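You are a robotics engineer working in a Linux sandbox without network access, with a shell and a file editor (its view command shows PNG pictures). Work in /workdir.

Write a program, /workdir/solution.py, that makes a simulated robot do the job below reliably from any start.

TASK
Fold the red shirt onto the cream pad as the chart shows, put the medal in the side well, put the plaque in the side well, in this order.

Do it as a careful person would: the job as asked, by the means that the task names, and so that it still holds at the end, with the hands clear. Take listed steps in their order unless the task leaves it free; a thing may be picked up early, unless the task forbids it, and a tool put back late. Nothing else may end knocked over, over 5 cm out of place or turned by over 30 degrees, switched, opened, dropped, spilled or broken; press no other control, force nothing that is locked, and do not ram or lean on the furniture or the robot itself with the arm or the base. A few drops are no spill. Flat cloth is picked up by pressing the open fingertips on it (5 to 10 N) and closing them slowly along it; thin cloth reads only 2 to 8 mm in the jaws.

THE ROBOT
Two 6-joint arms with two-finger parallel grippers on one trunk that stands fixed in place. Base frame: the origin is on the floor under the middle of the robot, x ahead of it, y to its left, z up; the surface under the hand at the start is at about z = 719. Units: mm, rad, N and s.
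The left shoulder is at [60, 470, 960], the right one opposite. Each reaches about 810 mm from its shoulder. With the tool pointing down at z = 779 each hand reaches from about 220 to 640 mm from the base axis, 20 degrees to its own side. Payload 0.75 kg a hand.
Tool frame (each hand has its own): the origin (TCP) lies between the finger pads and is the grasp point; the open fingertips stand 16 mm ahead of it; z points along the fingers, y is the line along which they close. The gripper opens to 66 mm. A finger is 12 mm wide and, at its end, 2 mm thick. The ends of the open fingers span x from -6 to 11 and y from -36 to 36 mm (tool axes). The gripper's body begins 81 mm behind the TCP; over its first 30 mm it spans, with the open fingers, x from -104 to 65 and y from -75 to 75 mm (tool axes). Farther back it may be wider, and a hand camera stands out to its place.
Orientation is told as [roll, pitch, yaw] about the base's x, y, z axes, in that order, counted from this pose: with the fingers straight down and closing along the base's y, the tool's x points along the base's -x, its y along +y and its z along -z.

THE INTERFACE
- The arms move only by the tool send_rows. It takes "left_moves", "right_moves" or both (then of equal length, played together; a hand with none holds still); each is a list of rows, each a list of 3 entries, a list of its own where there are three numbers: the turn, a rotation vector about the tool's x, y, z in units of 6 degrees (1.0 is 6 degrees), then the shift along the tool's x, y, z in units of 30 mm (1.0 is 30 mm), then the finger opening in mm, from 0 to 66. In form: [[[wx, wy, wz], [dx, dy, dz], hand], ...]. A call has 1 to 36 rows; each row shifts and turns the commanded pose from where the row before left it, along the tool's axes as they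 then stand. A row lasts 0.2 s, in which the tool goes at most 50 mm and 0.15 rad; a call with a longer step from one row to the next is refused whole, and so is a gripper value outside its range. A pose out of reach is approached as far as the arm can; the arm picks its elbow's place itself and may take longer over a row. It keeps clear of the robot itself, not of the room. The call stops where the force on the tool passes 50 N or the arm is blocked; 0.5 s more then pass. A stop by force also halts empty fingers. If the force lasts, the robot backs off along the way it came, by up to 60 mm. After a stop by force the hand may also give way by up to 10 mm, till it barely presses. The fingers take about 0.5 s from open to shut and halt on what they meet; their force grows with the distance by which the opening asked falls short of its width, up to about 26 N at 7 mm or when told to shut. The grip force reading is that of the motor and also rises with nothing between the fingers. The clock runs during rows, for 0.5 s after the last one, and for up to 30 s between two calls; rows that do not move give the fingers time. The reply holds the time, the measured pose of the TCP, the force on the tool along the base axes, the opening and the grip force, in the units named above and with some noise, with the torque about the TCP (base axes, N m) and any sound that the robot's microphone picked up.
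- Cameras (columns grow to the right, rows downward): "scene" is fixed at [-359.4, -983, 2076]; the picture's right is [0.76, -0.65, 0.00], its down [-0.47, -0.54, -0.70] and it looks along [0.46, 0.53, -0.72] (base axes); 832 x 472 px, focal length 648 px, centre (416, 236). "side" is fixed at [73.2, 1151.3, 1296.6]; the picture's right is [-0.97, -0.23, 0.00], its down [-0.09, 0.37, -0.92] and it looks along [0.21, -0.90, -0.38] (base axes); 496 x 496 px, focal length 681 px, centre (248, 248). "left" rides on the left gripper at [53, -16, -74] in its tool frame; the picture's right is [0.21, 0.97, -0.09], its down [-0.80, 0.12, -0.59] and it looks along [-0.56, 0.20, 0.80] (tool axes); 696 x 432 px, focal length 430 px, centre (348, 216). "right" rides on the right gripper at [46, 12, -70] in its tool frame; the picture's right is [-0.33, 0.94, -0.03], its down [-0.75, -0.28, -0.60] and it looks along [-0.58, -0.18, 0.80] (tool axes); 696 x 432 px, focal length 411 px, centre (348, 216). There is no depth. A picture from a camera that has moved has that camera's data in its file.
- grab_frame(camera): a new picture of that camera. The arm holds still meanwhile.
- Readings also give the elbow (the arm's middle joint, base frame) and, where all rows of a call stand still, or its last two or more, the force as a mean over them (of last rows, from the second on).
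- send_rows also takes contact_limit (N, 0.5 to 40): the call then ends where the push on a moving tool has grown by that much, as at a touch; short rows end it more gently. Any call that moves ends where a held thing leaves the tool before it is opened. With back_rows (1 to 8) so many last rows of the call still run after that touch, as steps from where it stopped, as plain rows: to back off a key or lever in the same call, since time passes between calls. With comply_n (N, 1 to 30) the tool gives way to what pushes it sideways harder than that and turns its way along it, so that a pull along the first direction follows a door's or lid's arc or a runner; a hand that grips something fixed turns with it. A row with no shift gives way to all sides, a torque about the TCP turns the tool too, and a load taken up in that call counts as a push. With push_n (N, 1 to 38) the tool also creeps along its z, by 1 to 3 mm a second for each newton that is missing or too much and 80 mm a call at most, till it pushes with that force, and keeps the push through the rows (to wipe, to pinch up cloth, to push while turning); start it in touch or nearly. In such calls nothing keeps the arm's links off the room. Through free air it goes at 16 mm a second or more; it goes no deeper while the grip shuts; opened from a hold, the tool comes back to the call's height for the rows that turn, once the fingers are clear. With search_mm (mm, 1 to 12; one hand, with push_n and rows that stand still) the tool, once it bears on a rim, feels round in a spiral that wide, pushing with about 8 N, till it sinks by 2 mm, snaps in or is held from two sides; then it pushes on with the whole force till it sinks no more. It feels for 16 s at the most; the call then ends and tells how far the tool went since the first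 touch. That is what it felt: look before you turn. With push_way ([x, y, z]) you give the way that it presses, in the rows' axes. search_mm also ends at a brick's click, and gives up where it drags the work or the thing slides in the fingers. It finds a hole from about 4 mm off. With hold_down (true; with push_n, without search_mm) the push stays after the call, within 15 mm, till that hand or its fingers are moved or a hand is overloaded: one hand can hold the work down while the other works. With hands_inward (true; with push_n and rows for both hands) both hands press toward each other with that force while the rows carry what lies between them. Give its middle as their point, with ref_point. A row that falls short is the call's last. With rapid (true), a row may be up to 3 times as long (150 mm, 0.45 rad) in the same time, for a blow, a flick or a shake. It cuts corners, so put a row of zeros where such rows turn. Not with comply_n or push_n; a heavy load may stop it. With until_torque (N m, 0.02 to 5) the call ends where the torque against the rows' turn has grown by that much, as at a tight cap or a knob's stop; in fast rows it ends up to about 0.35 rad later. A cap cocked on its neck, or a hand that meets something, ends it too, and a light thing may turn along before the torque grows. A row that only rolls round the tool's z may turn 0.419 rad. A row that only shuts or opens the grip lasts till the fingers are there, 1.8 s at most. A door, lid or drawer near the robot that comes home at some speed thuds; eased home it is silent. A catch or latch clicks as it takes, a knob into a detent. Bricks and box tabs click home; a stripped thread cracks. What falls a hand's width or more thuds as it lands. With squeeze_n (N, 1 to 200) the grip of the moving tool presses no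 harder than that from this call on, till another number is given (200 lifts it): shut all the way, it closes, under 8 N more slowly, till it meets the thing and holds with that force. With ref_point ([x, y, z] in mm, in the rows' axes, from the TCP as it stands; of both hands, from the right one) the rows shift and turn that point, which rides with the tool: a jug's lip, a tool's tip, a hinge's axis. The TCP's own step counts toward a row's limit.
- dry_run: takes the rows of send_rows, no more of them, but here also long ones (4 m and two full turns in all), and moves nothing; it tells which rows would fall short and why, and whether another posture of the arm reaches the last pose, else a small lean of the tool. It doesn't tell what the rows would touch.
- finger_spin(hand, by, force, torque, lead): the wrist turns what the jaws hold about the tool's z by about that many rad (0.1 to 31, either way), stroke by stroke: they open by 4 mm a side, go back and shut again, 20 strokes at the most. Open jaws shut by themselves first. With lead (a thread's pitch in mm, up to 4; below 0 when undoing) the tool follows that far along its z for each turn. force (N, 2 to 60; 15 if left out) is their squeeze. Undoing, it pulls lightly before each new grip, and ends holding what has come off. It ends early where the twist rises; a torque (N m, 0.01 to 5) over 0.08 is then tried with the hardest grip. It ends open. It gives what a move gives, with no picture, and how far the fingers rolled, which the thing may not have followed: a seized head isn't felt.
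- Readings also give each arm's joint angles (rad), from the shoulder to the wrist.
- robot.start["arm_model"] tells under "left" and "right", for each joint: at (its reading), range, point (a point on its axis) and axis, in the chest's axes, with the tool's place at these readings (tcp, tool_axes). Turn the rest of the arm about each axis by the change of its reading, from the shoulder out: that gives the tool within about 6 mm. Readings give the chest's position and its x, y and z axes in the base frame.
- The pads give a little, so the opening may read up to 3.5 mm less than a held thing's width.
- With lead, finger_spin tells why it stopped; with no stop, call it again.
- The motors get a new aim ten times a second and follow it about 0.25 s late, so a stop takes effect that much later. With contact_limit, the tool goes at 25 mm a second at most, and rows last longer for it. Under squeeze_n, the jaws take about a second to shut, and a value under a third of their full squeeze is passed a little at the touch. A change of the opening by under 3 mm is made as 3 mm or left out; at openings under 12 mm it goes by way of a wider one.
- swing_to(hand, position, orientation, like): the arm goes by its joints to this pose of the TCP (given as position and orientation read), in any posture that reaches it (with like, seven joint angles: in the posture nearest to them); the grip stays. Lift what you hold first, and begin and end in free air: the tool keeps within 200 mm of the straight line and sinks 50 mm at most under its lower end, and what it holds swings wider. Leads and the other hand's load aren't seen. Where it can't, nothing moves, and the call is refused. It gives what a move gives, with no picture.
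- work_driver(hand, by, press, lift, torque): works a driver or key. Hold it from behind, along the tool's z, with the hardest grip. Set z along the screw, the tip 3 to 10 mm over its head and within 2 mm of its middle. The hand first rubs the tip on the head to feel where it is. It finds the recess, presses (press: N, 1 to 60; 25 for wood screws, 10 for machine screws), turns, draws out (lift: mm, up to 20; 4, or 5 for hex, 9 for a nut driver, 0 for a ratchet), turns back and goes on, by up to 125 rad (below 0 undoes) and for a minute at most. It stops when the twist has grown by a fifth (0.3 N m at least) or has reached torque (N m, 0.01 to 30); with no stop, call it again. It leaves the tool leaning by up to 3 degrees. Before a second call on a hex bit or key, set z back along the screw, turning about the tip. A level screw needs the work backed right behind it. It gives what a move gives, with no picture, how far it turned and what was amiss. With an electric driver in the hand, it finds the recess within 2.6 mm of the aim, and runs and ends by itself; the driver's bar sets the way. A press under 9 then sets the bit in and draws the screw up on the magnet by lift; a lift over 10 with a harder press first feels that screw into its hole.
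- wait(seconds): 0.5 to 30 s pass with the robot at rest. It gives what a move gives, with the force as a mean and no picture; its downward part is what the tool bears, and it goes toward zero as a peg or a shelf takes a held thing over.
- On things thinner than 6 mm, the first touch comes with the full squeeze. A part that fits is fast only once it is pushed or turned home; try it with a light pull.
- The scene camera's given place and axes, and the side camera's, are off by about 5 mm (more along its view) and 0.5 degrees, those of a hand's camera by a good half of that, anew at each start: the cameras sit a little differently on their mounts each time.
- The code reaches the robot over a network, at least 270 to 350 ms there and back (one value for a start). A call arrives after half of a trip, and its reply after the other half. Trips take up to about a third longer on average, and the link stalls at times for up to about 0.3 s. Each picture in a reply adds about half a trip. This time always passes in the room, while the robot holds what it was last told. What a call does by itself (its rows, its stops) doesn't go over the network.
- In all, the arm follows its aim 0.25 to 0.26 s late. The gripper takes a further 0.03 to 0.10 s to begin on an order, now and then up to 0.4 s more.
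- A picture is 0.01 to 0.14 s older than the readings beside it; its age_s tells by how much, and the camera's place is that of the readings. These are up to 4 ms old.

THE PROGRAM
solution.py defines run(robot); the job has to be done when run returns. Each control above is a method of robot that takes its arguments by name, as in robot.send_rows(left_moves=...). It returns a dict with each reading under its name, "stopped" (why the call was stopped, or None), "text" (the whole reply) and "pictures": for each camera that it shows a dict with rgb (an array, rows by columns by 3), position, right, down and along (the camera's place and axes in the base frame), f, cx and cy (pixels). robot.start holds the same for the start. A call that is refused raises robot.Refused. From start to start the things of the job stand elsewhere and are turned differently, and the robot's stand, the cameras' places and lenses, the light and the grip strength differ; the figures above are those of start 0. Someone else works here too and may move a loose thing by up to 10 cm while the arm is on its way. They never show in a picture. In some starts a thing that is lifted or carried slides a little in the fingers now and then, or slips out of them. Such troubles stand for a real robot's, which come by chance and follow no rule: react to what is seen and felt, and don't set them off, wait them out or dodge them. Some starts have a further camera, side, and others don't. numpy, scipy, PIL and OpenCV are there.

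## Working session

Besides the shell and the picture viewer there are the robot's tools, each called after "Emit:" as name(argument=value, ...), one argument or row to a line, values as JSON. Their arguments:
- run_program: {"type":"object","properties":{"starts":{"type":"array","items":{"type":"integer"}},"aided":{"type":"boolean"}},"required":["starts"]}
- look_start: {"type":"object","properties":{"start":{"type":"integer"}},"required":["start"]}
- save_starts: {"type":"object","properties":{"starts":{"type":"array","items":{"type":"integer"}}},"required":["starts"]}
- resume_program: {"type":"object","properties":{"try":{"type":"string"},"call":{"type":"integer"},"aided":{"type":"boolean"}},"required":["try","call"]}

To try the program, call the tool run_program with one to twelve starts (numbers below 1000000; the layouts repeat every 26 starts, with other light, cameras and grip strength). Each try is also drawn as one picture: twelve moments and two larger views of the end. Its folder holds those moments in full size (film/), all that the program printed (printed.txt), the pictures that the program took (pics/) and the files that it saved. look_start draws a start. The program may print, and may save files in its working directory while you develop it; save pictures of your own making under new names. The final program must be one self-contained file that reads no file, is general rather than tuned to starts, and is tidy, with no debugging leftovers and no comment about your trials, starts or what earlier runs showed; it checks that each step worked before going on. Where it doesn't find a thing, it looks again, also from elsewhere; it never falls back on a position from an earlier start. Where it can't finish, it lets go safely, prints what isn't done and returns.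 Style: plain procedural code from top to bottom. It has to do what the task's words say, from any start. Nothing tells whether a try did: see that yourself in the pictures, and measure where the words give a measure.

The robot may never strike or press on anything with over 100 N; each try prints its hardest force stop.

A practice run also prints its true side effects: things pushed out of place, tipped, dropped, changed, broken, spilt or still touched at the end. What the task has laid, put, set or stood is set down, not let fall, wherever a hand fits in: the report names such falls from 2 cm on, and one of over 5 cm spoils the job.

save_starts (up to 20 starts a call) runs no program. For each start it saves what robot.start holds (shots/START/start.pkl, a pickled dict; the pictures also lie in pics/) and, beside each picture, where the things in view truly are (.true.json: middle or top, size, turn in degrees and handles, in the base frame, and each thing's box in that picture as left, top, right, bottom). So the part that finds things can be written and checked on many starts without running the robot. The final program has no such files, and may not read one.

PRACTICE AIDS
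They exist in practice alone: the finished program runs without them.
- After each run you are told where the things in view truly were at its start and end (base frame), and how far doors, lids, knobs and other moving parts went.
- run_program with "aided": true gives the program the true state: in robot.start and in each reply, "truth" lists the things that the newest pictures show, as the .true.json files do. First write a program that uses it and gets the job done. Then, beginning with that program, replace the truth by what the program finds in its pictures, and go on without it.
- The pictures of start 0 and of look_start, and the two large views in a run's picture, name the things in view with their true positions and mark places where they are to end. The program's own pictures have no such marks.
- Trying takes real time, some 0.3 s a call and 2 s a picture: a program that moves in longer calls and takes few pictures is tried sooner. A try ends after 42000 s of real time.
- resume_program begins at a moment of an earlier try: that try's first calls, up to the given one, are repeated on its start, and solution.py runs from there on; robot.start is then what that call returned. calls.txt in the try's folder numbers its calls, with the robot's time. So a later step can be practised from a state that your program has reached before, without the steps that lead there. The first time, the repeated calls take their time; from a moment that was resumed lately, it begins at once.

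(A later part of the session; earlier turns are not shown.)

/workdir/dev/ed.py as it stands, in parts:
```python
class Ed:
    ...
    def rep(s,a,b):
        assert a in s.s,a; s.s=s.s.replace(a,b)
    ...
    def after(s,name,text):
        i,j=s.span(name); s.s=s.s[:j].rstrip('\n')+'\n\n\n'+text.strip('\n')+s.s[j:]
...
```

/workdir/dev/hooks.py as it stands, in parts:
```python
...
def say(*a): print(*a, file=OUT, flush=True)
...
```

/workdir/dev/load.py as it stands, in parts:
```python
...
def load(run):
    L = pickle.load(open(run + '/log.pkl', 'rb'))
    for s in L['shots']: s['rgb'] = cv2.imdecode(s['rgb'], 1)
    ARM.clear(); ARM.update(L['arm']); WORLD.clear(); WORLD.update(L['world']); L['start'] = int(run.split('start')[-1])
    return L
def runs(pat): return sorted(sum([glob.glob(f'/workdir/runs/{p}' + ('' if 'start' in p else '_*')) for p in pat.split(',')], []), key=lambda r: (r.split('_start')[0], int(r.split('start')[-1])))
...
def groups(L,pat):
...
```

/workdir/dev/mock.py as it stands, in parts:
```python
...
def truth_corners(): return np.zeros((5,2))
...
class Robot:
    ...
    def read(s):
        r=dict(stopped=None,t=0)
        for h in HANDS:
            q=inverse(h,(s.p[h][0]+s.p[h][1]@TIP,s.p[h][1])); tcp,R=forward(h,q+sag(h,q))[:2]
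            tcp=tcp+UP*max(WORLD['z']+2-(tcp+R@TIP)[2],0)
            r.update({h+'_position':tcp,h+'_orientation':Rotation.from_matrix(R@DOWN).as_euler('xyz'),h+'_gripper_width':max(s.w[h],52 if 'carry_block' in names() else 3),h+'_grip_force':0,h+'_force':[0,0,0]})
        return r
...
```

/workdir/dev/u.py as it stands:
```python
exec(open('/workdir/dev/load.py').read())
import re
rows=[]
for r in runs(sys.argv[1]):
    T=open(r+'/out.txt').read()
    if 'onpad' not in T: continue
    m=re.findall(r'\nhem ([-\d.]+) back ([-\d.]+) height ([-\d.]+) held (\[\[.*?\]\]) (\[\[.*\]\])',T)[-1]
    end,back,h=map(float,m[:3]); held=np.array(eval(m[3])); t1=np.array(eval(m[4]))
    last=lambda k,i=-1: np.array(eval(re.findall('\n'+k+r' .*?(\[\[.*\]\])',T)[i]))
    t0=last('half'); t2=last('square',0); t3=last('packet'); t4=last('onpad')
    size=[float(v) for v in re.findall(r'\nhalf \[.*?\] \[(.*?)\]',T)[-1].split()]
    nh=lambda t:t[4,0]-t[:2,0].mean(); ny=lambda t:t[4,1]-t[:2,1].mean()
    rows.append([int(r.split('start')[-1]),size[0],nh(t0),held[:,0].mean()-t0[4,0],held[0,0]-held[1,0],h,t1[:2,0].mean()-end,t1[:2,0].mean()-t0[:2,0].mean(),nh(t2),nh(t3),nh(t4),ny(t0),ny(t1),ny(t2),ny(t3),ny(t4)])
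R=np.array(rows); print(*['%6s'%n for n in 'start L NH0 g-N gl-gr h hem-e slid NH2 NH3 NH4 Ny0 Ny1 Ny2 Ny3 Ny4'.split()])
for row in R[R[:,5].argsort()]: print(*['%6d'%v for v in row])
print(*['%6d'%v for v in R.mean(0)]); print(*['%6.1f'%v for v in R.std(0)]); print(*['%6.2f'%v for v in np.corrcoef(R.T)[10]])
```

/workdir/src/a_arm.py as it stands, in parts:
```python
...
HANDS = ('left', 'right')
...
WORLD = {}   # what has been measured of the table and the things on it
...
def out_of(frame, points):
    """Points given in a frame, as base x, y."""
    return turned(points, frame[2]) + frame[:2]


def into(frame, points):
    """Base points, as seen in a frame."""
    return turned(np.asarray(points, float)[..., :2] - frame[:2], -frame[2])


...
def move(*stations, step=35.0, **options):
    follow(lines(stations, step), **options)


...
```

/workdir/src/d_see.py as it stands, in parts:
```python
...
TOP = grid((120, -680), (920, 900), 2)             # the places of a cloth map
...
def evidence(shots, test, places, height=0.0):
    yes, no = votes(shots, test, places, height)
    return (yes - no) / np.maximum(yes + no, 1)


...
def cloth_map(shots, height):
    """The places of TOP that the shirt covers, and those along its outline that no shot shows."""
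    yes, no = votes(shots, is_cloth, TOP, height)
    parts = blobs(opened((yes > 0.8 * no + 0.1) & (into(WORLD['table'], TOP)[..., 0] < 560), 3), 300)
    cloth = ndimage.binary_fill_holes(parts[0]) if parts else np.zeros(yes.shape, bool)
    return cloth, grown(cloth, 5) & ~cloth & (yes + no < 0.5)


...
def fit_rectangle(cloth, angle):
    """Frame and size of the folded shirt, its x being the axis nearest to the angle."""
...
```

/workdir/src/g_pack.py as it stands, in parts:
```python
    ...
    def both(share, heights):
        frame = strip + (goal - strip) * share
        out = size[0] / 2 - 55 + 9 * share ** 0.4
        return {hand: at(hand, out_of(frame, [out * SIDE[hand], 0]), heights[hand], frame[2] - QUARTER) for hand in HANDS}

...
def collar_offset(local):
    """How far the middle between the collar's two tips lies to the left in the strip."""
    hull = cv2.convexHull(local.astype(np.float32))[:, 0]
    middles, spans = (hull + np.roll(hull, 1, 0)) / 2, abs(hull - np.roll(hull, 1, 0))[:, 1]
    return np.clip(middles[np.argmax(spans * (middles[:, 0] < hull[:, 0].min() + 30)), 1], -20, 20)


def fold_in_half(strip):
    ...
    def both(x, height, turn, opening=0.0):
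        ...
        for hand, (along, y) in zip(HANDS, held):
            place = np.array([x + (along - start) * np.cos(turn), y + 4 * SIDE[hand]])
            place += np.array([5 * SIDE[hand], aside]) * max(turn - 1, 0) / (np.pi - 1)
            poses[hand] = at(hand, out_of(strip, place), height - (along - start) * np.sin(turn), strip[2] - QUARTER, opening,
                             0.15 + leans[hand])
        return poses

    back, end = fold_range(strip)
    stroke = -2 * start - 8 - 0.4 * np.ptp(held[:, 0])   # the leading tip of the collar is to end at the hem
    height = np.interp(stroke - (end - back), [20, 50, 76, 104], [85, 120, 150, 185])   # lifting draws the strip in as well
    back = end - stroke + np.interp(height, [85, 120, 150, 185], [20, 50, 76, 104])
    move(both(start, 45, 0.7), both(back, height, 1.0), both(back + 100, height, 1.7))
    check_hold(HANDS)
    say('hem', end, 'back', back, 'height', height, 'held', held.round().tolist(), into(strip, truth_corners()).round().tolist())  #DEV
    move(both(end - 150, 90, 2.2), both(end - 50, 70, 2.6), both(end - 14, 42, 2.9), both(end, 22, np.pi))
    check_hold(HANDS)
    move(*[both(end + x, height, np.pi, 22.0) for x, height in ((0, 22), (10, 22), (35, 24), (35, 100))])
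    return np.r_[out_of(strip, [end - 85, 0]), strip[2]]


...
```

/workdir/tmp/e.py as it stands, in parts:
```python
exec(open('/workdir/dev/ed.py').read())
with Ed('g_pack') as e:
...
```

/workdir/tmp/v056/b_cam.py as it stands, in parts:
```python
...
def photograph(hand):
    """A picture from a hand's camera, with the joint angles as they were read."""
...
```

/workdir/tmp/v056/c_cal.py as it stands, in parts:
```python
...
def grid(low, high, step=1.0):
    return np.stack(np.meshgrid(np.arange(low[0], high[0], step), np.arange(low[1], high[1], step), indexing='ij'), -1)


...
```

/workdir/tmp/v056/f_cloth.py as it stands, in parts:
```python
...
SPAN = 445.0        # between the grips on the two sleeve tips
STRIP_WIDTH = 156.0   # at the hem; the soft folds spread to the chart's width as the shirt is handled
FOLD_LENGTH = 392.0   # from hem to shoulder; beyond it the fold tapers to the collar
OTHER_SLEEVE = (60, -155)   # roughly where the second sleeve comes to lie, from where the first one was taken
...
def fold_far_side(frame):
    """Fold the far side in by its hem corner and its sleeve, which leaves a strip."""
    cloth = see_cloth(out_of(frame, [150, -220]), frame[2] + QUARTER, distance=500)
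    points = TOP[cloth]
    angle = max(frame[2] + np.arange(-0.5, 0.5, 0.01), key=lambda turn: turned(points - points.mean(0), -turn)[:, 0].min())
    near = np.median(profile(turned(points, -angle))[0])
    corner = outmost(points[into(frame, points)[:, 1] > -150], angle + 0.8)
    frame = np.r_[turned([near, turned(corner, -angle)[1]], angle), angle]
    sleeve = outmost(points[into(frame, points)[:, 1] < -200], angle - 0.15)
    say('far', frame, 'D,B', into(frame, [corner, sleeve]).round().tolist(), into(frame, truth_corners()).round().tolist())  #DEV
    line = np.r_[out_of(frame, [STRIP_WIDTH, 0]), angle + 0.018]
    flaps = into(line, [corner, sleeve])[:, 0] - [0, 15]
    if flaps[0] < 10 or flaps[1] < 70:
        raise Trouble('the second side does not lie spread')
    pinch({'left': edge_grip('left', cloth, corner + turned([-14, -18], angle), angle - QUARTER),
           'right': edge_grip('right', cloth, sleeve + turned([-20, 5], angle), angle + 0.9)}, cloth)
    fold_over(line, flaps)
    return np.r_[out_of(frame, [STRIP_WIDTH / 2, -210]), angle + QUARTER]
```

View /workdir/tmp/m.png

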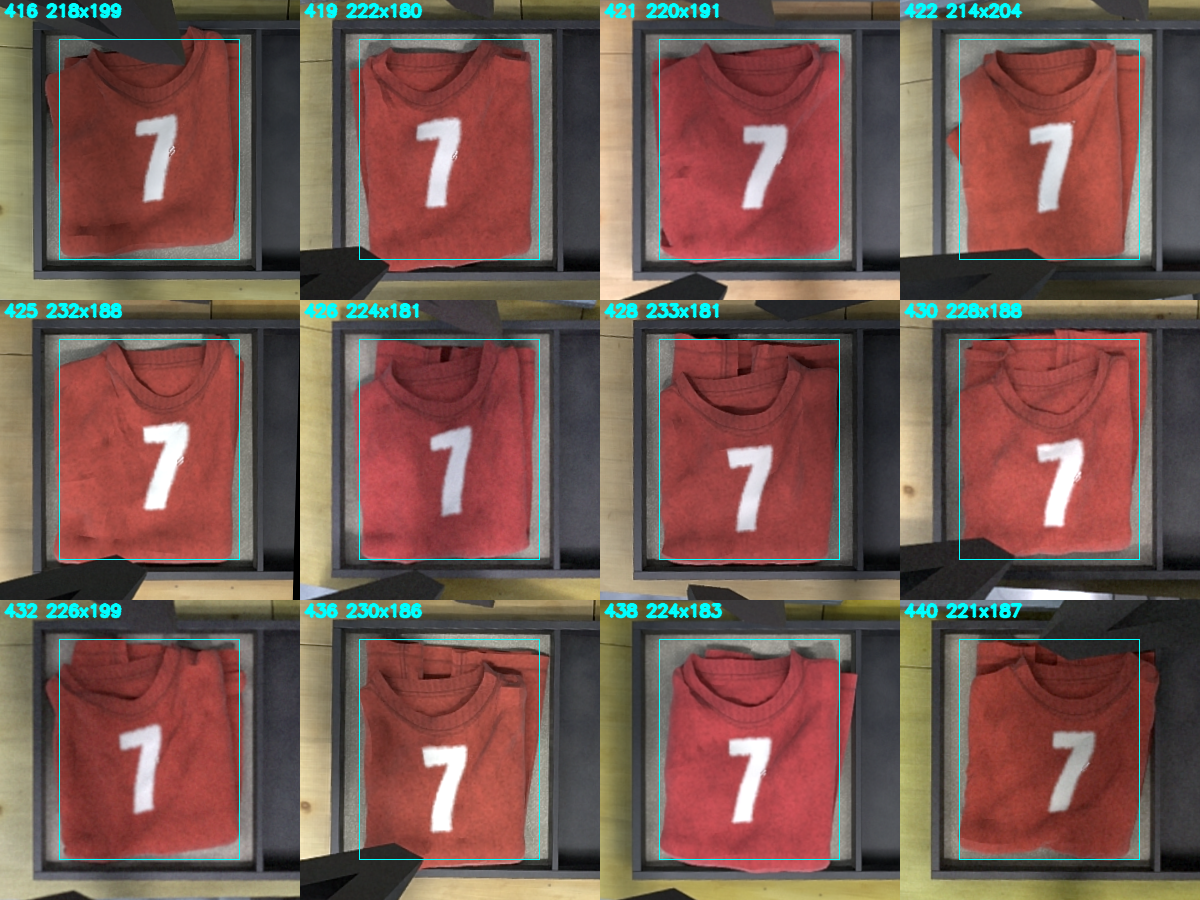

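```bash
cd /workdir && cat >> dev/u.py <<'EOF'
np.save('/workdir/tmp/u.npy',R)
EOF
python3 dev/u.py '05[567]' >/dev/null; python3 - <<'EOF'
import numpy as np, itertools
R=np.load('/workdir/tmp/u.npy'); n='start L NH0 g-N gl-gr h hem-e slid NH2 NH3 NH4 Ny0'.split(); y=R[:,10]
print(y.mean(),y.std())
for c in (['h'],['hem-e'],['h','hem-e'],['h','hem-e','g-N'],['h','hem-e','g-N','gl-gr'],['h','gl-gr']):
    A=np.c_[R[:,[n.index(k) for k in c]],np.ones(len(R))]; w=np.linalg.lstsq(A,y,rcond=None)[0]; print(c,w.round(2),(A@w-y).std().round(1))
for r in R[R[:,5].argsort()]: print(int(r[0]),'h',int(r[5]),'hem-e',int(r[6]),'g-N',int(r[3]),'NH4',int(r[10]),'N-end',int(r[10]+r[6]),'resid',int(r[10]+r[6]-r[3]))
EOF
for s in 436 425; do grep "fold_in_half" runs/057_start$s/out.txt | tail -5 | cut -c1-200; grep "^half\|^hem\|^square" runs/057_start$s/out.txt | cut -c1-200; done
```

```text
-6.277777777777778 13.846602293043894
['h'] [-0.21 15.25] 13.4
['hem-e'] [-0.9   6.79] 12.0
['h', 'hem-e'] [-0.3  -1.03 39.38] 10.9
['h', 'hem-e', 'g-N'] [-0.35 -1.06 -0.48 51.95] 10.6
['h', 'hem-e', 'g-N', 'gl-gr'] [-0.39 -1.13 -0.78  0.35 57.32] 10.3
['h', 'gl-gr'] [-2.100e-01  1.000e-02  1.509e+01] 13.4
365 h 85 hem-e 19 g-N 26 NH4 -10 N-end 9 resid -17
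366 h 85 hem-e 14 g-N 20 NH4 3 N-end 18 resid -2
360 h 85 hem-e 11 g-N 11 NH4 1 N-end 12 resid 0
422 h 85 hem-e 22 g-N 21 NH4 0 N-end 22 resid 1
425 h 85 hem-e 19 g-N 15 NH4 10 N-end 30 resid 14
416 h 85 hem-e 15 g-N 18 NH4 2 N-end 17 resid 0
438 h 85 hem-e 19 g-N 12 NH4 0 N-end 19 resid 6
432 h 85 hem-e 16 g-N 17 NH4 -14 N-end 2 resid -15
384 h 85 hem-e 4 g-N 19 NH4 0 N-end 5 resid -14
440 h 87 hem-e 21 g-N 16 NH4 -16 N-end 4 resid -11
421 h 87 hem-e 12 g-N 22 NH4 0 N-end 13 resid -9
359 h 89 hem-e 14 g-N 12 NH4 10 N-end 24 resid 12
426 h 89 hem-e 18 g-N 22 NH4 -15 N-end 3 resid -19
419 h 89 hem-e 4 g-N 5 NH4 14 N-end 19 resid 14
393 h 91 hem-e 23 g-N 6 NH4 -1 N-end 22 resid 15
369 h 93 hem-e 17 g-N 18 NH4 -15 N-end 2 resid -16
358 h 93 hem-e 5 g-N 27 NH4 10 N-end 15 resid -12
436 h 94 hem-e 17 g-N 22 NH4 -31 N-end -14 resid -36
367 h 94 hem-e 14 g-N 9 NH4 1 N-end 16 resid 6
430 h 95 hem-e 39 g-N 14 NH4 -25 N-end 14 resid 0
374 h 96 hem-e 18 g-N 22 NH4 -9 N-end 9 resid -12
347 h 97 hem-e 9 g-N 13 NH4 10 N-end 19 resid 6
312 h 99 hem-e 6 g-N 19 NH4 -20 N-end -14 resid -34
355 h 99 hem-e 5 g-N 14 NH4 14 N-end 19 resid 5
388 h 103 hem-e 16 g-N 17 NH4 -29 N-end -13 resid -30
341 h 104 hem-e 15 g-N 3 NH4 2 N-end 17 resid 14
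428 h 111 hem-e 27 g-N 14 NH4 -33 N-end -6 resid -20
371 h 113 hem-e 13 g-N 13 NH4 -16 N-end -2 resid -15
380 h 114 hem-e -3 g-N 20 NH4 9 N-end 6 resid -14
342 h 119 hem-e 12 g-N 14 NH4 -23 N-end -11 resid -26
378 h 130 hem-e 10 g-N 16 NH4 -2 N-end 8 resid -8
349 h 130 hem-e 15 g-N 16 NH4 -9 N-end 6 resid -10
376 h 131 hem-e 22 g-N 12 NH4 -27 N-end -4 resid -16
344 h 132 hem-e 7 g-N 15 NH4 10 N-end 17 resid 1
377 h 136 hem-e 13 g-N 15 NH4 -6 N-end 7 resid -8
362 h 137 hem-e 6 g-N 4 NH4 -23 N-end -16 resid -20
#156 t297 r1027 fold_in_half/pinch/touch_down/move | l [ 306 -131    6] e[ 4 -3  6] F[-2  6  3] w47.8 | r [ 400 -236    3] e[4 2 6] F[-3 -1  9] w47.2 
#157 t303 r1110 fold_in_half/pinch | l [ 307 -133    6] e[ 5 -5  7] F[0 1 2] w4.0 | r [ 403 -234    3] e[7 3 6] F[ 1 -1  9] w3.6 
#158 t306 r1139 fold_in_half/move | l [ 312 -125   92] e[ 3 -2  1] F[ 4 -6 -2] w3.8 | r [ 412 -234   99] e[0 0 1] F[-3 -1  1] w3.6 
#159 t309 r1182 fold_in_half/move | l [502  42  28] e[ 1 -4  6] F[-4  1  1] w4.0 | r [603 -65  25] e[-1  1  3] F[1 1 1] w3.6 
#160 t312 r1219 fold_in_half/move | l [528  68 103] e[ 1 -2  3] F[ 0  0 -2] w22.0 | r [631 -41  99] e[ 1  1 -1] F[ 0 -1 -1] w21.6 
half [490.99 -46.57   0.76] [424.34 154.21] [[209.0, 24.0], [199.0, -3.0], [-135.0, 70.0], [-111.0, -21.0], [-219.0, 3.0]]
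hem 70.0 back -285.0 height 94.27854449518274 held [[-193.0, 72.0], [-201.0, -73.0]] [[93.0, 18.0], [81.0, -9.0], [-171.0, 46.0], [-207.0, -30.0], [-200.0, 5.0]]
square [503.46 -49.52   0.79] [206.49 159.88] [[104.0, 32.0], [91.0, -0.0], [-40.0, 21.0], [-19.0, -31.0], [79.0, -4.0]]
square [489.94 -45.     0.27] [212.57 161.67] [[106.0, 34.0], [95.0, 2.0], [-40.0, 19.0], [-18.0, -31.0], [81.0, -7.0]]
square [490.89 -40.65  -0.29] [212.45 161.49] [[109.0, 30.0], [97.0, -2.0], [-39.0, 18.0], [-16.0, -33.0], [84.0, -11.0]]
#154 t277 r1026 fold_in_half/pinch/touch_down/move | l [ 323 -122    5] e[ 4 -2  5] F[-1  6  2] w47.6 | r [ 420 -232    3] e[5 2 6] F[-5 -2 12] w47.3 
#155 t278 r1051 fold_in_half/pinch | l [ 323 -124    5] e[ 4 -3  7] F[-1  5  3] w3.4 | r [ 425 -230    3] e[9 5 7] F[-2 -1 10] w4.2 
#156 t281 r1088 fold_in_half/move | l [ 305 -133   77] e[-1 -1  1] F[ 2 -6 -2] w3.1 | r [ 420 -237   91] e[-1  1 -4] F[-2 -1  0] w4.2 
#157 t284 r1134 fold_in_half/move | l [475  45  27] e[-1 -1  5] F[-1  1  2] w3.1 | r [599 -49  19] e[ 1  4 -3] F[1 3 0] w4.2 
#158 t287 r1173 fold_in_half/move | l [500  70 100] e[ 0 -2  0] F[-1  0 -2] w22.1 | r [623 -24  97] e[ 1  3 -3] F[0 0 0] w22.1 
half [496.96 -33.82   0.83] [422.38 166.01] [[206.0, 39.0], [217.0, -6.0], [-119.0, 94.0], [-121.0, -43.0], [-209.0, -19.0]]
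hem 50.0 back -301.7880544775621 height 85.0 held [[-184.0, 73.0], [-203.0, -75.0]] [[64.0, 46.0], [75.0, 2.0], [-176.0, 86.0], [-194.0, -35.0], [-207.0, -30.0]]
square [493.56 -38.1    0.89] [207.56 176.12] [[86.0, 47.0], [97.0, 4.0], [22.0, 85.0], [35.0, -37.0], [106.0, -32.0]]
square [489.69 -33.26   0.18] [208.17 174.17] [[80.0, 50.0], [92.0, 6.0], [15.0, 87.0], [30.0, -37.0], [101.0, -30.0]]
```

```bash
cd /workdir && cat > dev/k.py <<'EOF'
exec(open('/workdir/dev/load.py').read())
import re
rows=[]
for r in runs(sys.argv[1]):
    T=open(r+'/out.txt').read()
    if 'onpad' not in T: continue
    D,B=np.array(eval(re.findall(r'D,B (\[\[.*?\]\])',T)[-1]))
    L=load(r); g=groups(L,'fold_in_half')[-1]; WORLD.update(g[-1]['world']); c=cloth_map(g,10)[0]; st,size=fit_rectangle(c,.8); P=into(st,TOP[c])
    w=lambda x:np.ptp(P[abs(P[:,0]-x)<7,1])
    ge=groups(L,'smooth')[-1]; WORLD.update(ge[-1]['world']); c=cloth_map(ge,32)[0]; pk,sz=fit_rectangle(c,WORLD['pad'][2]); F=into(pk,TOP[c])
    t=L['truth']['red shirt']; C=into(pk,t['corners']); far=C[C[:,0].argsort()[2:]]
    rows.append([L['start'],D[0],*B,P[P[:,0]<0,1].max()-size[1]/2,size[1],w(150),w(0),w(-160),collar_offset(P),sz[1],np.ptp(F[:,1]),F[:,1].max()-sz[1]/2,-F[:,1].min()-sz[1]/2,F[:,0].max()-sz[0]/2,into(pk,t['neck'])[1]-far[:,1].mean()])
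R=np.array(rows); print(*['%5s'%n for n in 'start Dx Bx By prot w w150 w0 w-160 coff W Wh outL outR outF Ny'.split()])
for row in R[R[:,2].argsort()]: print(*['%5d'%v for v in row])
print(*['%5.0f'%v for v in R.mean(0)]); print(*['%5.1f'%v for v in R.std(0)]); print(*['%5.2f'%v for v in np.corrcoef(R.T)[2]])
EOF
python3 dev/k.py '05[67]'
```

```text
start    Dx    Bx    By  prot     w  w150    w0 w-160  coff     W    Wh  outL  outR  outF    Ny
  419   228   321  -329     4   155   155   156   159    18   169   180     6     5     8     2
  436   237   326  -330     7   154   149   157   157     6   165   187     7    14    10    24
  432   219   328  -316     1   168   169   174   164     8   183   200    11     5    10    37
  374   229   328  -336    32   154   160   152   153   -20   171   191    12     7    14     4
  393   233   330  -318     8   159   163   159   157     8   170   188     9     8     9    16
  438   227   330  -325     7   158   162   156   159     7   172   182     3     6     6    25
  428   225   332  -327     8   153   152   155   165     4   168   180     9     2     3    14
  384   216   332  -319     2   173   179   171   172    13   183   188     1     3     3    -2
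  430   229   333  -335     3   164   171   169   162   -20   174   188     3    10     3     3
  366   219   334  -318     3   162   161   161   164    -5   178   187     2     6    10    12
  377   237   335  -329     3   168   163   168   172     5   184   191     2     4     7    18
  380   213   338  -306    16   157   155   157   168   -20   176   188     1    10    27   -32
  422   220   338  -324    32   144   151   144   144   -15   168   200    17    14     6    11
  376   214   339  -311    15   157   159   157   160    -9   173   184     6     4     5     4
  369   228   340  -317     1   169   167   172   168    -2   181   196     6     8     1     9
  365   243   342  -319     3   172   167   177   177    -6   184   195     5     5     3    -1
  421   218   342  -316     7   161   155   161   173    -4   183   192     1     6     8   -11
  426   227   344  -316    23   155   152   157   159    -7   172   181     5     2     7    11
  371   218   346  -325     4   160   161   157   165   -12   174   192     9     8     9    -5
  378   226   347  -311    11   162   164   164   164   -13   181   191     3     7    12   -25
  416   218   348  -299    13   165   165   169   170   -18   181   199     3    14    14     5
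  425   234   350  -313    14   166   168   168   165   -20   175   188     4     9    15   -14
  388   221   352  -316    25   157   159   159   164   -11   179   185     3     2     4    -2
  440   247   352  -306     2   169   169   166   174   -12   177   187     5     5     3   -14
  402   226   338  -319    11   161   162   162   164    -5   176   190     6     7     9     4
 26.7   8.8   8.5   9.1   9.2   6.9   7.2   7.7   7.3  11.5   5.7   5.8   4.0   3.5   5.5  15.8
-0.12  0.04  1.00  0.65  0.19  0.25  0.15  0.21  0.40 -0.65  0.40  0.19 -0.25 -0.06 -0.02 -0.57
```

```bash
cd /workdir && mkdir -p tmp/v057 && cp src/*.py tmp/v057/ && python3 - <<'EOF'
exec(open('dev/ed.py').read())
with Ed('f_cloth') as e:
    e.rep("STRIP_WIDTH = 156.0   # at the hem; the soft folds spread to the chart's width as the shirt is handled\n",
          "STRIP_WIDTHS = (153.0, 166.0)   # at the hem; the soft folds spread to the chart's width as the shirt is handled\n")
    e.rep("    line = np.r_[out_of(frame, [STRIP_WIDTH, 0]), angle + 0.018]\n",
          "    across = np.clip(into(frame, sleeve)[0] / 2 - 10, *STRIP_WIDTHS)   # the sleeve's tip is to end at the near edge\n"
          "    line = np.r_[out_of(frame, [across, 0]), angle + 0.018]\n")
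    e.rep("[STRIP_WIDTH / 2, -210]", "[across / 2, -210]")
with Ed('g_pack') as e:
    e.after('collar_offset', '''
def see_hem(strip, expected):
    """How far along the strip its hem lies, as the hands' cameras see it past the carried collar."""
    local = grid((expected - 30, -50), (expected + 31, 51), 2)
    seen = evidence([photograph(hand) for hand in HANDS], is_cloth, out_of(strip, local), 6.0).sum(axis=1)
    say('seehem', expected, local[np.cumsum(seen).argmax(), 0, 0], seen[0], seen[-1], into(strip, truth_corners()).round().tolist())  #DEV
    return local[np.cumsum(seen).argmax(), 0, 0] if min(seen[0], -seen[-1]) > 10 else expected
''')
    e.rep("    stroke = -2 * start - 8 - 0.4 * np.ptp(held[:, 0])   # the leading tip of the collar is to end at the hem\n",
          "    lead = 18 + 0.4 * np.ptp(held[:, 0])   # by how much the collar's tip comes to lie ahead of the fingers\n"
          "    stroke = 6 - 2 * start - lead\n")
    e.rep("    move(both(end - 150, 90, 2.2), both(end - 50, 70, 2.6),",
          "    move(both(end - 150, 90, 2.2), both(end - 85, 77, 2.45))\n"
          "    end = min(see_hem(strip, end + lead) - lead, end + 14)\n"
          "    move(both(end - 50, 70, 2.6),")
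EOF
grep -n STRIP_WIDTH src/*.py; sh dev/build.sh; sed -n '/^def see_hem/,/^def bring/p' src/g_pack.py
```

```text
src/f_cloth.py:60:STRIP_WIDTHS = (153.0, 166.0)   # at the hem; the soft folds spread to the chart's width as the shirt is handled
src/f_cloth.py:268:    across = np.clip(into(frame, sleeve)[0] / 2 - 10, *STRIP_WIDTHS)   # the sleeve's tip is to end at the near edge
1508 solution.py
def see_hem(strip, expected):
    """How far along the strip its hem lies, as the hands' cameras see it past the carried collar."""
    local = grid((expected - 30, -50), (expected + 31, 51), 2)
    seen = evidence([photograph(hand) for hand in HANDS], is_cloth, out_of(strip, local), 6.0).sum(axis=1)
    say('seehem', expected, local[np.cumsum(seen).argmax(), 0, 0], seen[0], seen[-1], into(strip, truth_corners()).round().tolist())  #DEV
    return local[np.cumsum(seen).argmax(), 0, 0] if min(seen[0], -seen[-1]) > 10 else expected


def fold_in_half(strip):
    """Take the strip by its shoulders, draw it near, and roll the collar over to the hem, which brings the chest on top."""
    cloth, strip, size = see_strip(strip)
    say('half', strip, size, into(strip, truth_corners()).round().tolist())  #DEV
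    local = into(strip, TOP[cloth])
    across = local[abs(local[:, 0] + size[0] / 2 - 40) < 10, 1]
    sides, leans = {'left': across.max() - 7, 'right': across.min() + 11}, {'left': 0.35, 'right': 0.0}
    pinch({hand: edge_grip(hand, cloth, out_of(strip, [45 - size[0] / 2, sides[hand]]), strip[2] - QUARTER, 36.0, 12.0, 0.3, leans[hand])
           for hand in HANDS}, cloth)
    held = into(strip, [aim(hand)[0] for hand in HANDS])
    start, aside = held[:, 0].mean(), -TOW_SHEAR - 0.3 * collar_offset(local)

    def both(x, height, turn, opening=0.0):
        poses = {}
        for hand, (along, y) in zip(HANDS, held):
            place = np.array([x + (along - start) * np.cos(turn), y + 4 * SIDE[hand]])
            place += np.array([5 * SIDE[hand], aside]) * max(turn - 1, 0) / (np.pi - 1)
            poses[hand] = at(hand, out_of(strip, place), height - (along - start) * np.sin(turn), strip[2] - QUARTER, opening,
                             0.15 + leans[hand])
        return poses

    back, end = fold_range(strip)
    lead = 18 + 0.4 * np.ptp(held[:, 0])   # by how much the collar's tip comes to lie ahead of the fingers
    stroke = 6 - 2 * start - lead
    height = np.interp(stroke - (end - back), [20, 50, 76, 104], [85, 120, 150, 185])   # lifting draws the strip in as well
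    back = end - stroke + np.interp(height, [85, 120, 150, 185], [20, 50, 76, 104])
    move(both(start, 45, 0.7), both(back, height, 1.0), both(back + 100, height, 1.7))
    check_hold(HANDS)
    say('hem', end, 'back', back, 'height', height, 'held', held.round().tolist(), into(strip, truth_corners()).round().tolist())  #DEV
    move(both(end - 150, 90, 2.2), both(end - 85, 77, 2.45))
    end = min(see_hem(strip, end + lead) - lead, end + 14)
    move(both(end - 50, 70, 2.6), both(end - 14, 42, 2.9), both(end, 22, np.pi))
    check_hold(HANDS)
    move(*[both(end + x, height, np.pi, 22.0) for x, height in ((0, 22), (10, 22), (35, 24), (35, 100))])
    return np.r_[out_of(strip, [end - 85, 0]), strip[2]]


def bring_to_box(packet):
```

Emit:
run_program(
  starts=[443,444,446,449,450,453,455,457,459,461,463,466],
  aided=true,
)

```text
start 443: the program ran to its end; ended at 525 s after 270 calls; force stops 0; side effects: none; picture: runs/059_start443/film.png
truly, at the start (base frame, mm): red shirt middle [354.0, -26.0, 742.0], its own corners (two of the hem, then the upper outer ends) [[301.0, -45.0, 723.0], [358.0, -21.0, 722.0], [380.0, -91.0, 721.0], [321.0, 92.0, 721.0]], the middle of its top edge [403.0, 4.0, 722.0], 22% lying open; medal middle [426.0, -229.0, 730.0], turned -90.0 degrees; side well top [427.0, 333.0, 726.0], turned -92.0 degrees; plaque middle [267.0, -283.0, 729.0], turned 63.0 degrees
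truly, at the end (base frame, mm): red shirt middle [431.0, 476.0, 748.0], its own corners (two of the hem, then the upper outer ends) [[538.0, 542.0, 749.0], [529.0, 446.0, 748.0], [443.0, 471.0, 743.0], [423.0, 451.0, 751.0]], the middle of its top edge [528.0, 471.0, 747.0], 27% lying open; medal middle [481.0, 330.0, 736.0], turned -2.0 degrees; side well top [426.0, 333.0, 726.0], turned -92.0 degrees; plaque middle [377.0, 335.0, 735.0], turned 88.0 degrees; shadow box middle [429.0, 444.0, 736.0], turned -92.0 degrees; pad middle [430.0, 487.0, 734.0]
truly, parts that move: white frame strut turns from 0 (shut) to 38 (open) degrees: 38.4 at the start, 38.4 to 38.4 on the way, 38.4 at the end
The shirt is 196 by 196 mm, 10 mm off the middle and 1 degrees askew; it sticks out by 8 mm at most.

start 444: the program ran to its end; ended at 560 s after 284 calls; force stops 0; side effects: none; picture: runs/059_start444/film.png
truly, at the start (base frame, mm): red shirt middle [407.0, -23.0, 748.0], its own corners (two of the hem, then the upper outer ends) [[352.0, -31.0, 729.0], [412.0, -19.0, 728.0], [421.0, -92.0, 727.0], [397.0, 100.0, 727.0]], the middle of its top edge [461.0, -2.0, 728.0], 22% lying open; medal middle [433.0, -235.0, 735.0], turned -121.0 degrees; side well top [485.0, 293.0, 732.0], turned -101.0 degrees; plaque middle [283.0, -255.0, 734.0], turned 167.0 degrees; shadow box middle [506.0, 402.0, 742.0], turned -101.0 degrees
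truly, at the end (base frame, mm): red shirt middle [495.0, 450.0, 758.0], its own corners (two of the hem, then the upper outer ends) [[606.0, 499.0, 746.0], [579.0, 430.0, 754.0], [500.0, 469.0, 754.0], [438.0, 493.0, 760.0]], the middle of its top edge [603.0, 416.0, 746.0], 26% lying open; medal middle [532.0, 284.0, 741.0], turned -101.0 degrees; side well top [484.0, 292.0, 732.0], turned -101.0 degrees; plaque middle [440.0, 300.0, 740.0], turned 79.0 degrees; shadow box middle [505.0, 401.0, 742.0], turned -101.0 degrees; pad middle [513.0, 443.0, 740.0]
truly, parts that move: white frame strut turns from 0 (shut) to 38 (open) degrees: 38.4 at the start, 38.4 to 38.4 on the way, 38.4 at the end
The shirt is 207 by 186 mm, 17 mm off the middle and 4 degrees askew; it sticks out by 11 mm at most.
Carrying the medal: a move was stopped in row 6 (right hand): the held thing left the tool; the commanded pose is now the measured one
Carrying the plaque: a move was stopped in row 8 (right hand): the held thing left the tool; the commanded pose is now the measured one

start 446: the program ran to its end; ended at 569 s after 281 calls; force stops 0; side effects: none; picture: runs/059_start446/film.png
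truly, at the start (base frame, mm): red shirt middle [380.0, 11.0, 743.0], its own corners (two of the hem, then the upper outer ends) [[325.0, 7.0, 724.0], [386.0, 15.0, 723.0], [389.0, -58.0, 722.0], [379.0, 135.0, 723.0]], the middle of its top edge [436.0, 28.0, 723.0], 22% lying open; medal middle [336.0, -367.0, 730.0], turned -87.0 degrees; side well top [343.0, 331.0, 727.0], turned -86.0 degrees; plaque middle [427.0, -358.0, 730.0], turned -157.0 degrees
truly, at the end (base frame, mm): red shirt middle [322.0, 492.0, 750.0], its own corners (two of the hem, then the upper outer ends) [[432.0, 546.0, 753.0], [445.0, 472.0, 756.0], [318.0, 488.0, 745.0], [317.0, 472.0, 752.0]], the middle of its top edge [408.0, 512.0, 745.0], 28% lying open; medal middle [391.0, 339.0, 736.0], turned 4.0 degrees; side well top [343.0, 333.0, 727.0], turned -86.0 degrees; plaque middle [299.0, 332.0, 736.0], turned -86.0 degrees; shadow box middle [334.0, 443.0, 737.0], turned -86.0 degrees; pad middle [331.0, 485.0, 735.0]; large picture frame middle [641.0, 479.0, 729.0], turned 96.0 degrees; grey frame glass middle [641.0, 479.0, 728.0], turned 96.0 degrees; spotted backing board middle [641.0, 479.0, 726.0], turned 96.0 degrees
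truly, parts that move: white frame strut turns from 0 (shut) to 38 (open) degrees: 38.4 at the start, 38.4 to 38.4 on the way, 38.4 at the end; spray bottle trigger turns from 0 (shut) to 20 (open) degrees: -0 at the start, -0 to -0 on the way, -0 at the end
The shirt is 219 by 186 mm, 7 mm off the middle and 1 degrees askew; it sticks out by 11 mm at most.
Carrying the plaque: a move was stopped in row 8 (right hand): the held thing left the tool; the commanded pose is now the measured one
Carrying the plaque: a move was stopped in row 12 (right hand): the held thing left the tool; the commanded pose is now the measured one

start 449: the program ran to its end; ended at 565 s after 266 calls; force stops 0; side effects: none; picture: runs/059_start449/film.png
truly, at the start (base frame, mm): red shirt middle [350.0, 160.0, 738.0], its own corners (two of the hem, then the upper outer ends) [[295.0, 149.0, 719.0], [355.0, 165.0, 717.0], [367.0, 92.0, 717.0], [334.0, 282.0, 717.0]], the middle of its top edge [403.0, 183.0, 718.0], 22% lying open; medal middle [244.0, -200.0, 726.0], turned -119.0 degrees; side well top [393.0, 459.0, 722.0], turned -99.0 degrees; plaque middle [400.0, -154.0, 725.0], turned 161.0 degrees; shadow box middle [411.0, 568.0, 732.0], turned -99.0 degrees; pad middle [418.0, 611.0, 730.0]
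truly, at the end (base frame, mm): red shirt middle [419.0, 611.0, 744.0], its own corners (two of the hem, then the upper outer ends) [[534.0, 652.0, 749.0], [525.0, 583.0, 748.0], [438.0, 635.0, 739.0], [429.0, 566.0, 749.0]], the middle of its top edge [510.0, 582.0, 747.0], 29% lying open; medal middle [446.0, 450.0, 732.0], turned 171.0 degrees; side well top [393.0, 459.0, 722.0], turned -99.0 degrees; plaque middle [346.0, 467.0, 731.0], turned 80.0 degrees; shadow box middle [411.0, 568.0, 732.0], turned -99.0 degrees; spray bottle middle [560.0, -674.0, 991.0], turned -4.0 degrees; pad middle [418.0, 611.0, 730.0]
truly, parts that move: white frame strut turns from 0 (shut) to 38 (open) degrees: 38.4 at the start, 38.4 to 38.4 on the way, 38.4 at the end
The shirt is 208 by 198 mm, 7 mm off the middle and 1 degrees askew; it sticks out by 11 mm at most.

start 450: the program ran to its end; ended at 64 s after 33 calls; force stops 1, the hardest at 50 N; side effects: none; picture: runs/059_start450/film.png
truly, at the start (base frame, mm): red shirt middle [399.0, -20.0, 746.0], its own corners (two of the hem, then the upper outer ends) [[344.0, -24.0, 727.0], [405.0, -16.0, 726.0], [408.0, -90.0, 726.0], [400.0, 103.0, 726.0]], the middle of its top edge [455.0, -4.0, 726.0], 22% lying open; medal middle [324.0, -254.0, 735.0], turned -107.0 degrees; side well top [395.0, 351.0, 730.0], turned -89.0 degrees; plaque middle [437.0, -257.0, 733.0], turned -157.0 degrees; shadow box middle [392.0, 461.0, 740.0], turned -89.0 degrees
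truly, at the end (base frame, mm): red shirt middle [399.0, -20.0, 746.0], its own corners (two of the hem, then the upper outer ends) [[344.0, -24.0, 727.0], [405.0, -16.0, 726.0], [408.0, -90.0, 726.0], [400.0, 103.0, 726.0]], the middle of its top edge [455.0, -4.0, 726.0], 22% lying open; medal middle [280.0, -428.0, 735.0], turned -180.0 degrees; plaque middle [437.0, -257.0, 733.0], turned -157.0 degrees; shadow box middle [392.0, 461.0, 740.0], turned -89.0 degrees; pad middle [391.0, 504.0, 738.0]
truly, parts that move: spray bottle trigger turns from 0 (shut) to 20 (open) degrees: -0 at the start, -0 to -0 on the way, -0 at the end; white frame strut turns from 0 (shut) to 38 (open) degrees: 38.4 at the start, 38.4 to 38.4 on the way, 38.4 at the end
Stopped because a move was stopped in row 1 (right hand): the force on the tool passed its limit at 50 N (the readings are from after the stop); the commanded pose is now the measured one. Not done: folding the shirt onto the pad, putting the medal in the well, putting the plaque in the well.

start 453: the program ran to its end; ended at 499 s after 253 calls; force stops 0; side effects: none; picture: runs/059_start453/film.png
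truly, at the start (base frame, mm): red shirt middle [326.0, -104.0, 743.0], its own corners (two of the hem, then the upper outer ends) [[280.0, -134.0, 724.0], [329.0, -97.0, 723.0], [368.0, -160.0, 722.0], [266.0, 3.0, 723.0]], the middle of its top edge [366.0, -62.0, 723.0], 22% lying open; medal middle [304.0, -270.0, 731.0], turned -99.0 degrees; side well top [435.0, 284.0, 727.0], turned -97.0 degrees; plaque middle [424.0, -330.0, 729.0], turned 145.0 degrees; shadow box middle [448.0, 393.0, 737.0], turned -97.0 degrees
truly, at the end (base frame, mm): red shirt middle [449.0, 442.0, 750.0], its own corners (two of the hem, then the upper outer ends) [[558.0, 493.0, 752.0], [553.0, 425.0, 753.0], [489.0, 483.0, 746.0], [456.0, 385.0, 754.0]], the middle of its top edge [544.0, 419.0, 756.0], 28% lying open; medal middle [488.0, 279.0, 737.0], turned -96.0 degrees; side well top [436.0, 285.0, 727.0], turned -97.0 degrees; plaque middle [393.0, 293.0, 735.0], turned 83.0 degrees; pad middle [454.0, 437.0, 735.0]; shadow box middle [449.0, 394.0, 737.0], turned -97.0 degrees; spray bottle trigger middle [570.0, -791.0, 1086.0], turned to -0.0 degrees (shut 0.0, open 20.0)
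truly, parts that move: spray bottle trigger turns from 0 (shut) to 20 (open) degrees: -0 at the start, -0 to -0 on the way, -0 at the end; white frame strut turns from 0 (shut) to 38 (open) degrees: 38.4 at the start, 38.4 to 38.4 on the way, 38.4 at the end
The shirt is 210 by 196 mm, 6 mm off the middle and 4 degrees askew; it sticks out by 15 mm at most.
Not done: folding the shirt as neatly as the chart shows.

start 455: the program ran to its end; ended at 541 s after 286 calls; force stops 0; side effects: none; picture: runs/059_start455/film.png
truly, at the start (base frame, mm): red shirt middle [410.0, -78.0, 743.0], its own corners (two of the hem, then the upper outer ends) [[378.0, -123.0, 724.0], [411.0, -71.0, 723.0], [469.0, -116.0, 723.0], [315.0, 0.0, 723.0]], the middle of its top edge [433.0, -25.0, 723.0], 22% lying open; medal middle [380.0, -294.0, 731.0], turned -61.0 degrees; side well top [365.0, 305.0, 728.0], turned -81.0 degrees; plaque middle [498.0, -309.0, 731.0], turned 20.0 degrees; shadow box middle [348.0, 414.0, 738.0], turned -81.0 degrees
truly, at the end (base frame, mm): red shirt middle [333.0, 455.0, 750.0], its own corners (two of the hem, then the upper outer ends) [[442.0, 517.0, 751.0], [446.0, 461.0, 748.0], [351.0, 518.0, 749.0], [348.0, 413.0, 754.0]], the middle of its top edge [430.0, 469.0, 747.0], 27% lying open; medal middle [409.0, 320.0, 737.0], turned 10.0 degrees; side well top [364.0, 304.0, 728.0], turned -81.0 degrees; plaque middle [318.0, 301.0, 737.0], turned -80.0 degrees; pad middle [341.0, 455.0, 736.0]; shadow box middle [347.0, 414.0, 738.0], turned -81.0 degrees; large picture frame middle [612.0, 511.0, 729.0], turned 100.0 degrees; grey frame glass middle [612.0, 511.0, 728.0], turned 100.0 degrees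; spotted backing board middle [612.0, 511.0, 726.0], turned 100.0 degrees
truly, parts that move: white frame strut turns from 0 (shut) to 38 (open) degrees: 38.3 at the start, 38.3 to 38.3 on the way, 38.3 at the end
The shirt is 214 by 180 mm, 1 mm off the middle and 1 degrees askew; it sticks out by 7 mm at most.

start 457: the program ran to its end; ended at 520 s after 253 calls; force stops 0; side effects: none; picture: runs/059_start457/film.png
truly, at the start (base frame, mm): red shirt middle [347.0, -97.0, 732.0], its own corners (two of the hem, then the upper outer ends) [[296.0, -119.0, 713.0], [351.0, -92.0, 712.0], [378.0, -161.0, 711.0], [308.0, 19.0, 712.0]], the middle of its top edge [394.0, -64.0, 712.0], 22% lying open; medal middle [306.0, -320.0, 720.0], turned -64.0 degrees; side well top [366.0, 268.0, 716.0], turned -99.0 degrees; plaque middle [422.0, -371.0, 718.0], turned 28.0 degrees; shadow box middle [384.0, 377.0, 726.0], turned -99.0 degrees
truly, at the end (base frame, mm): red shirt middle [381.0, 420.0, 740.0], its own corners (two of the hem, then the upper outer ends) [[494.0, 439.0, 739.0], [476.0, 376.0, 740.0], [432.0, 461.0, 738.0], [378.0, 381.0, 741.0]], the middle of its top edge [479.0, 414.0, 739.0], 27% lying open; medal middle [413.0, 263.0, 726.0], turned -9.0 degrees; side well top [366.0, 267.0, 716.0], turned -99.0 degrees; plaque middle [319.0, 273.0, 724.0], turned 81.0 degrees; pad middle [390.0, 419.0, 724.0]; shadow box middle [383.0, 376.0, 726.0], turned -99.0 degrees
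truly, parts that move: spray bottle trigger turns from 0 (shut) to 20 (open) degrees: -0 at the start, -0 to -0 on the way, -0 at the end; white frame strut turns from 0 (shut) to 38 (open) degrees: 38.4 at the start, 38.4 to 38.4 on the way, 38.4 at the end
The shirt is 212 by 182 mm, 7 mm off the middle and 1 degrees askew; it sticks out by 8 mm at most.

start 459: the program ran to its end; ended at 549 s after 278 calls; force stops 0; side effects: none; picture: runs/059_start459/film.png
truly, at the start (base frame, mm): red shirt middle [491.0, 34.0, 747.0], its own corners (two of the hem, then the upper outer ends) [[458.0, -11.0, 728.0], [492.0, 41.0, 727.0], [550.0, -4.0, 726.0], [397.0, 113.0, 727.0]], the middle of its top edge [514.0, 87.0, 727.0], 22% lying open; medal middle [444.0, -271.0, 736.0], turned -47.0 degrees; side well top [402.0, 383.0, 731.0], turned -73.0 degrees; plaque middle [649.0, -212.0, 734.0], turned 84.0 degrees
truly, at the end (base frame, mm): red shirt middle [362.0, 528.0, 756.0], its own corners (two of the hem, then the upper outer ends) [[447.0, 590.0, 755.0], [447.0, 562.0, 761.0], [358.0, 521.0, 754.0], [391.0, 480.0, 756.0]], the middle of its top edge [441.0, 534.0, 782.0], 25% lying open; medal middle [447.0, 396.0, 742.0], turned 19.0 degrees; side well top [403.0, 382.0, 731.0], turned -73.0 degrees; plaque middle [358.0, 368.0, 740.0], turned -73.0 degrees; shadow box middle [371.0, 488.0, 741.0], turned -73.0 degrees; pad middle [357.0, 529.0, 739.0]
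truly, parts that move: spray bottle trigger turns from 0 (shut) to 20 (open) degrees: -0 at the start, -0 to -0 on the way, -0 at the end; white frame strut turns from 0 (shut) to 38 (open) degrees: 38.4 at the start, 38.4 to 38.4 on the way, 38.4 at the end
The shirt is 201 by 175 mm, 4 mm off the middle and 3 degrees askew; it sticks out by 21 mm at most.
Not done: folding the shirt as neatly as the chart shows.

start 461: the program ran to its end; ended at 557 s after 288 calls; force stops 0; side effects: none; picture: runs/059_start461/film.png
truly, at the start (base frame, mm): red shirt middle [385.0, -39.0, 743.0], its own corners (two of the hem, then the upper outer ends) [[334.0, -62.0, 725.0], [389.0, -33.0, 723.0], [418.0, -101.0, 723.0], [340.0, 76.0, 723.0]], the middle of its top edge [430.0, -3.0, 724.0], 22% lying open; medal middle [323.0, -362.0, 732.0], turned -65.0 degrees; side well top [375.0, 254.0, 728.0], turned -79.0 degrees; plaque middle [514.0, -314.0, 730.0], turned 79.0 degrees; shadow box middle [353.0, 363.0, 738.0], turned -79.0 degrees
truly, at the end (base frame, mm): red shirt middle [338.0, 412.0, 750.0], its own corners (two of the hem, then the upper outer ends) [[427.0, 470.0, 749.0], [450.0, 424.0, 752.0], [342.0, 470.0, 749.0], [361.0, 373.0, 753.0]], the middle of its top edge [439.0, 414.0, 751.0], 26% lying open; medal middle [423.0, 268.0, 738.0], turned 13.0 degrees; side well top [374.0, 257.0, 728.0], turned -79.0 degrees; plaque middle [327.0, 251.0, 736.0], turned 101.0 degrees; pad middle [344.0, 407.0, 736.0]; shadow box middle [352.0, 365.0, 738.0], turned -79.0 degrees; large picture frame middle [628.0, 473.0, 729.0], turned 98.0 degrees; grey frame glass middle [628.0, 473.0, 728.0], turned 98.0 degrees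; spotted backing board middle [628.0, 473.0, 726.0], turned 98.0 degrees
truly, parts that move: white frame strut turns from 0 (shut) to 38 (open) degrees: 38.4 at the start, 38.4 to 38.4 on the way, 38.4 at the end
The shirt is 204 by 182 mm, 7 mm off the middle and 1 degrees askew; it sticks out by 9 mm at most.

start 463: the program ran to its end; ended at 514 s after 253 calls; force stops 0; side effects: none; picture: runs/059_start463/film.png
truly, at the start (base frame, mm): red shirt middle [364.0, -192.0, 746.0], its own corners (two of the hem, then the upper outer ends) [[308.0, -191.0, 727.0], [370.0, -188.0, 726.0], [367.0, -262.0, 725.0], [373.0, -69.0, 725.0]], the middle of its top edge [420.0, -180.0, 726.0], 22% lying open; medal middle [275.0, -448.0, 734.0], turned -125.0 degrees; side well top [423.0, 246.0, 730.0], turned -100.0 degrees; plaque middle [399.0, -482.0, 732.0], turned -171.0 degrees
truly, at the end (base frame, mm): red shirt middle [435.0, 390.0, 753.0], its own corners (two of the hem, then the upper outer ends) [[550.0, 387.0, 755.0], [531.0, 355.0, 750.0], [496.0, 433.0, 753.0], [429.0, 336.0, 759.0]], the middle of its top edge [530.0, 384.0, 762.0], 26% lying open; medal middle [474.0, 235.0, 740.0], turned -9.0 degrees; side well top [422.0, 245.0, 730.0], turned -100.0 degrees; plaque middle [374.0, 252.0, 738.0], turned -100.0 degrees; pad middle [448.0, 397.0, 738.0]; shadow box middle [441.0, 354.0, 740.0], turned -100.0 degrees
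truly, parts that move: spray bottle trigger turns from 0 (shut) to 20 (open) degrees: -0 at the start, -0 to -0 on the way, -0 at the end
The shirt is 214 by 180 mm, 13 mm off the middle and 7 degrees askew; it sticks out by 11 mm at most.

start 466: the program ran to its end; ended at 555 s after 276 calls; force stops 0; side effects: none; picture: runs/059_start466/film.png
truly, at the start (base frame, mm): red shirt middle [517.0, 45.0, 735.0], its own corners (two of the hem, then the upper outer ends) [[466.0, 22.0, 716.0], [521.0, 51.0, 715.0], [549.0, -17.0, 715.0], [473.0, 160.0, 715.0]], the middle of its top edge [563.0, 80.0, 715.0], 22% lying open; medal middle [389.0, -242.0, 722.0], turned -114.0 degrees; side well top [562.0, 307.0, 719.0], turned -93.0 degrees; plaque middle [538.0, -277.0, 722.0], turned -96.0 degrees
truly, at the end (base frame, mm): red shirt middle [565.0, 454.0, 743.0], its own corners (two of the hem, then the upper outer ends) [[669.0, 480.0, 741.0], [679.0, 372.0, 747.0], [569.0, 523.0, 741.0], [599.0, 415.0, 746.0]], the middle of its top edge [662.0, 426.0, 738.0], 26% lying open; medal middle [617.0, 309.0, 728.0], turned -92.0 degrees; side well top [562.0, 306.0, 719.0], turned -93.0 degrees; plaque middle [515.0, 307.0, 728.0], turned -93.0 degrees; pad middle [570.0, 459.0, 727.0]; shadow box middle [567.0, 417.0, 729.0], turned -93.0 degrees
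The shirt is 206 by 179 mm, 7 mm off the middle and 0 degrees askew; it sticks out by 16 mm at most.
Not done: folding the shirt as neatly as the chart shows.
```

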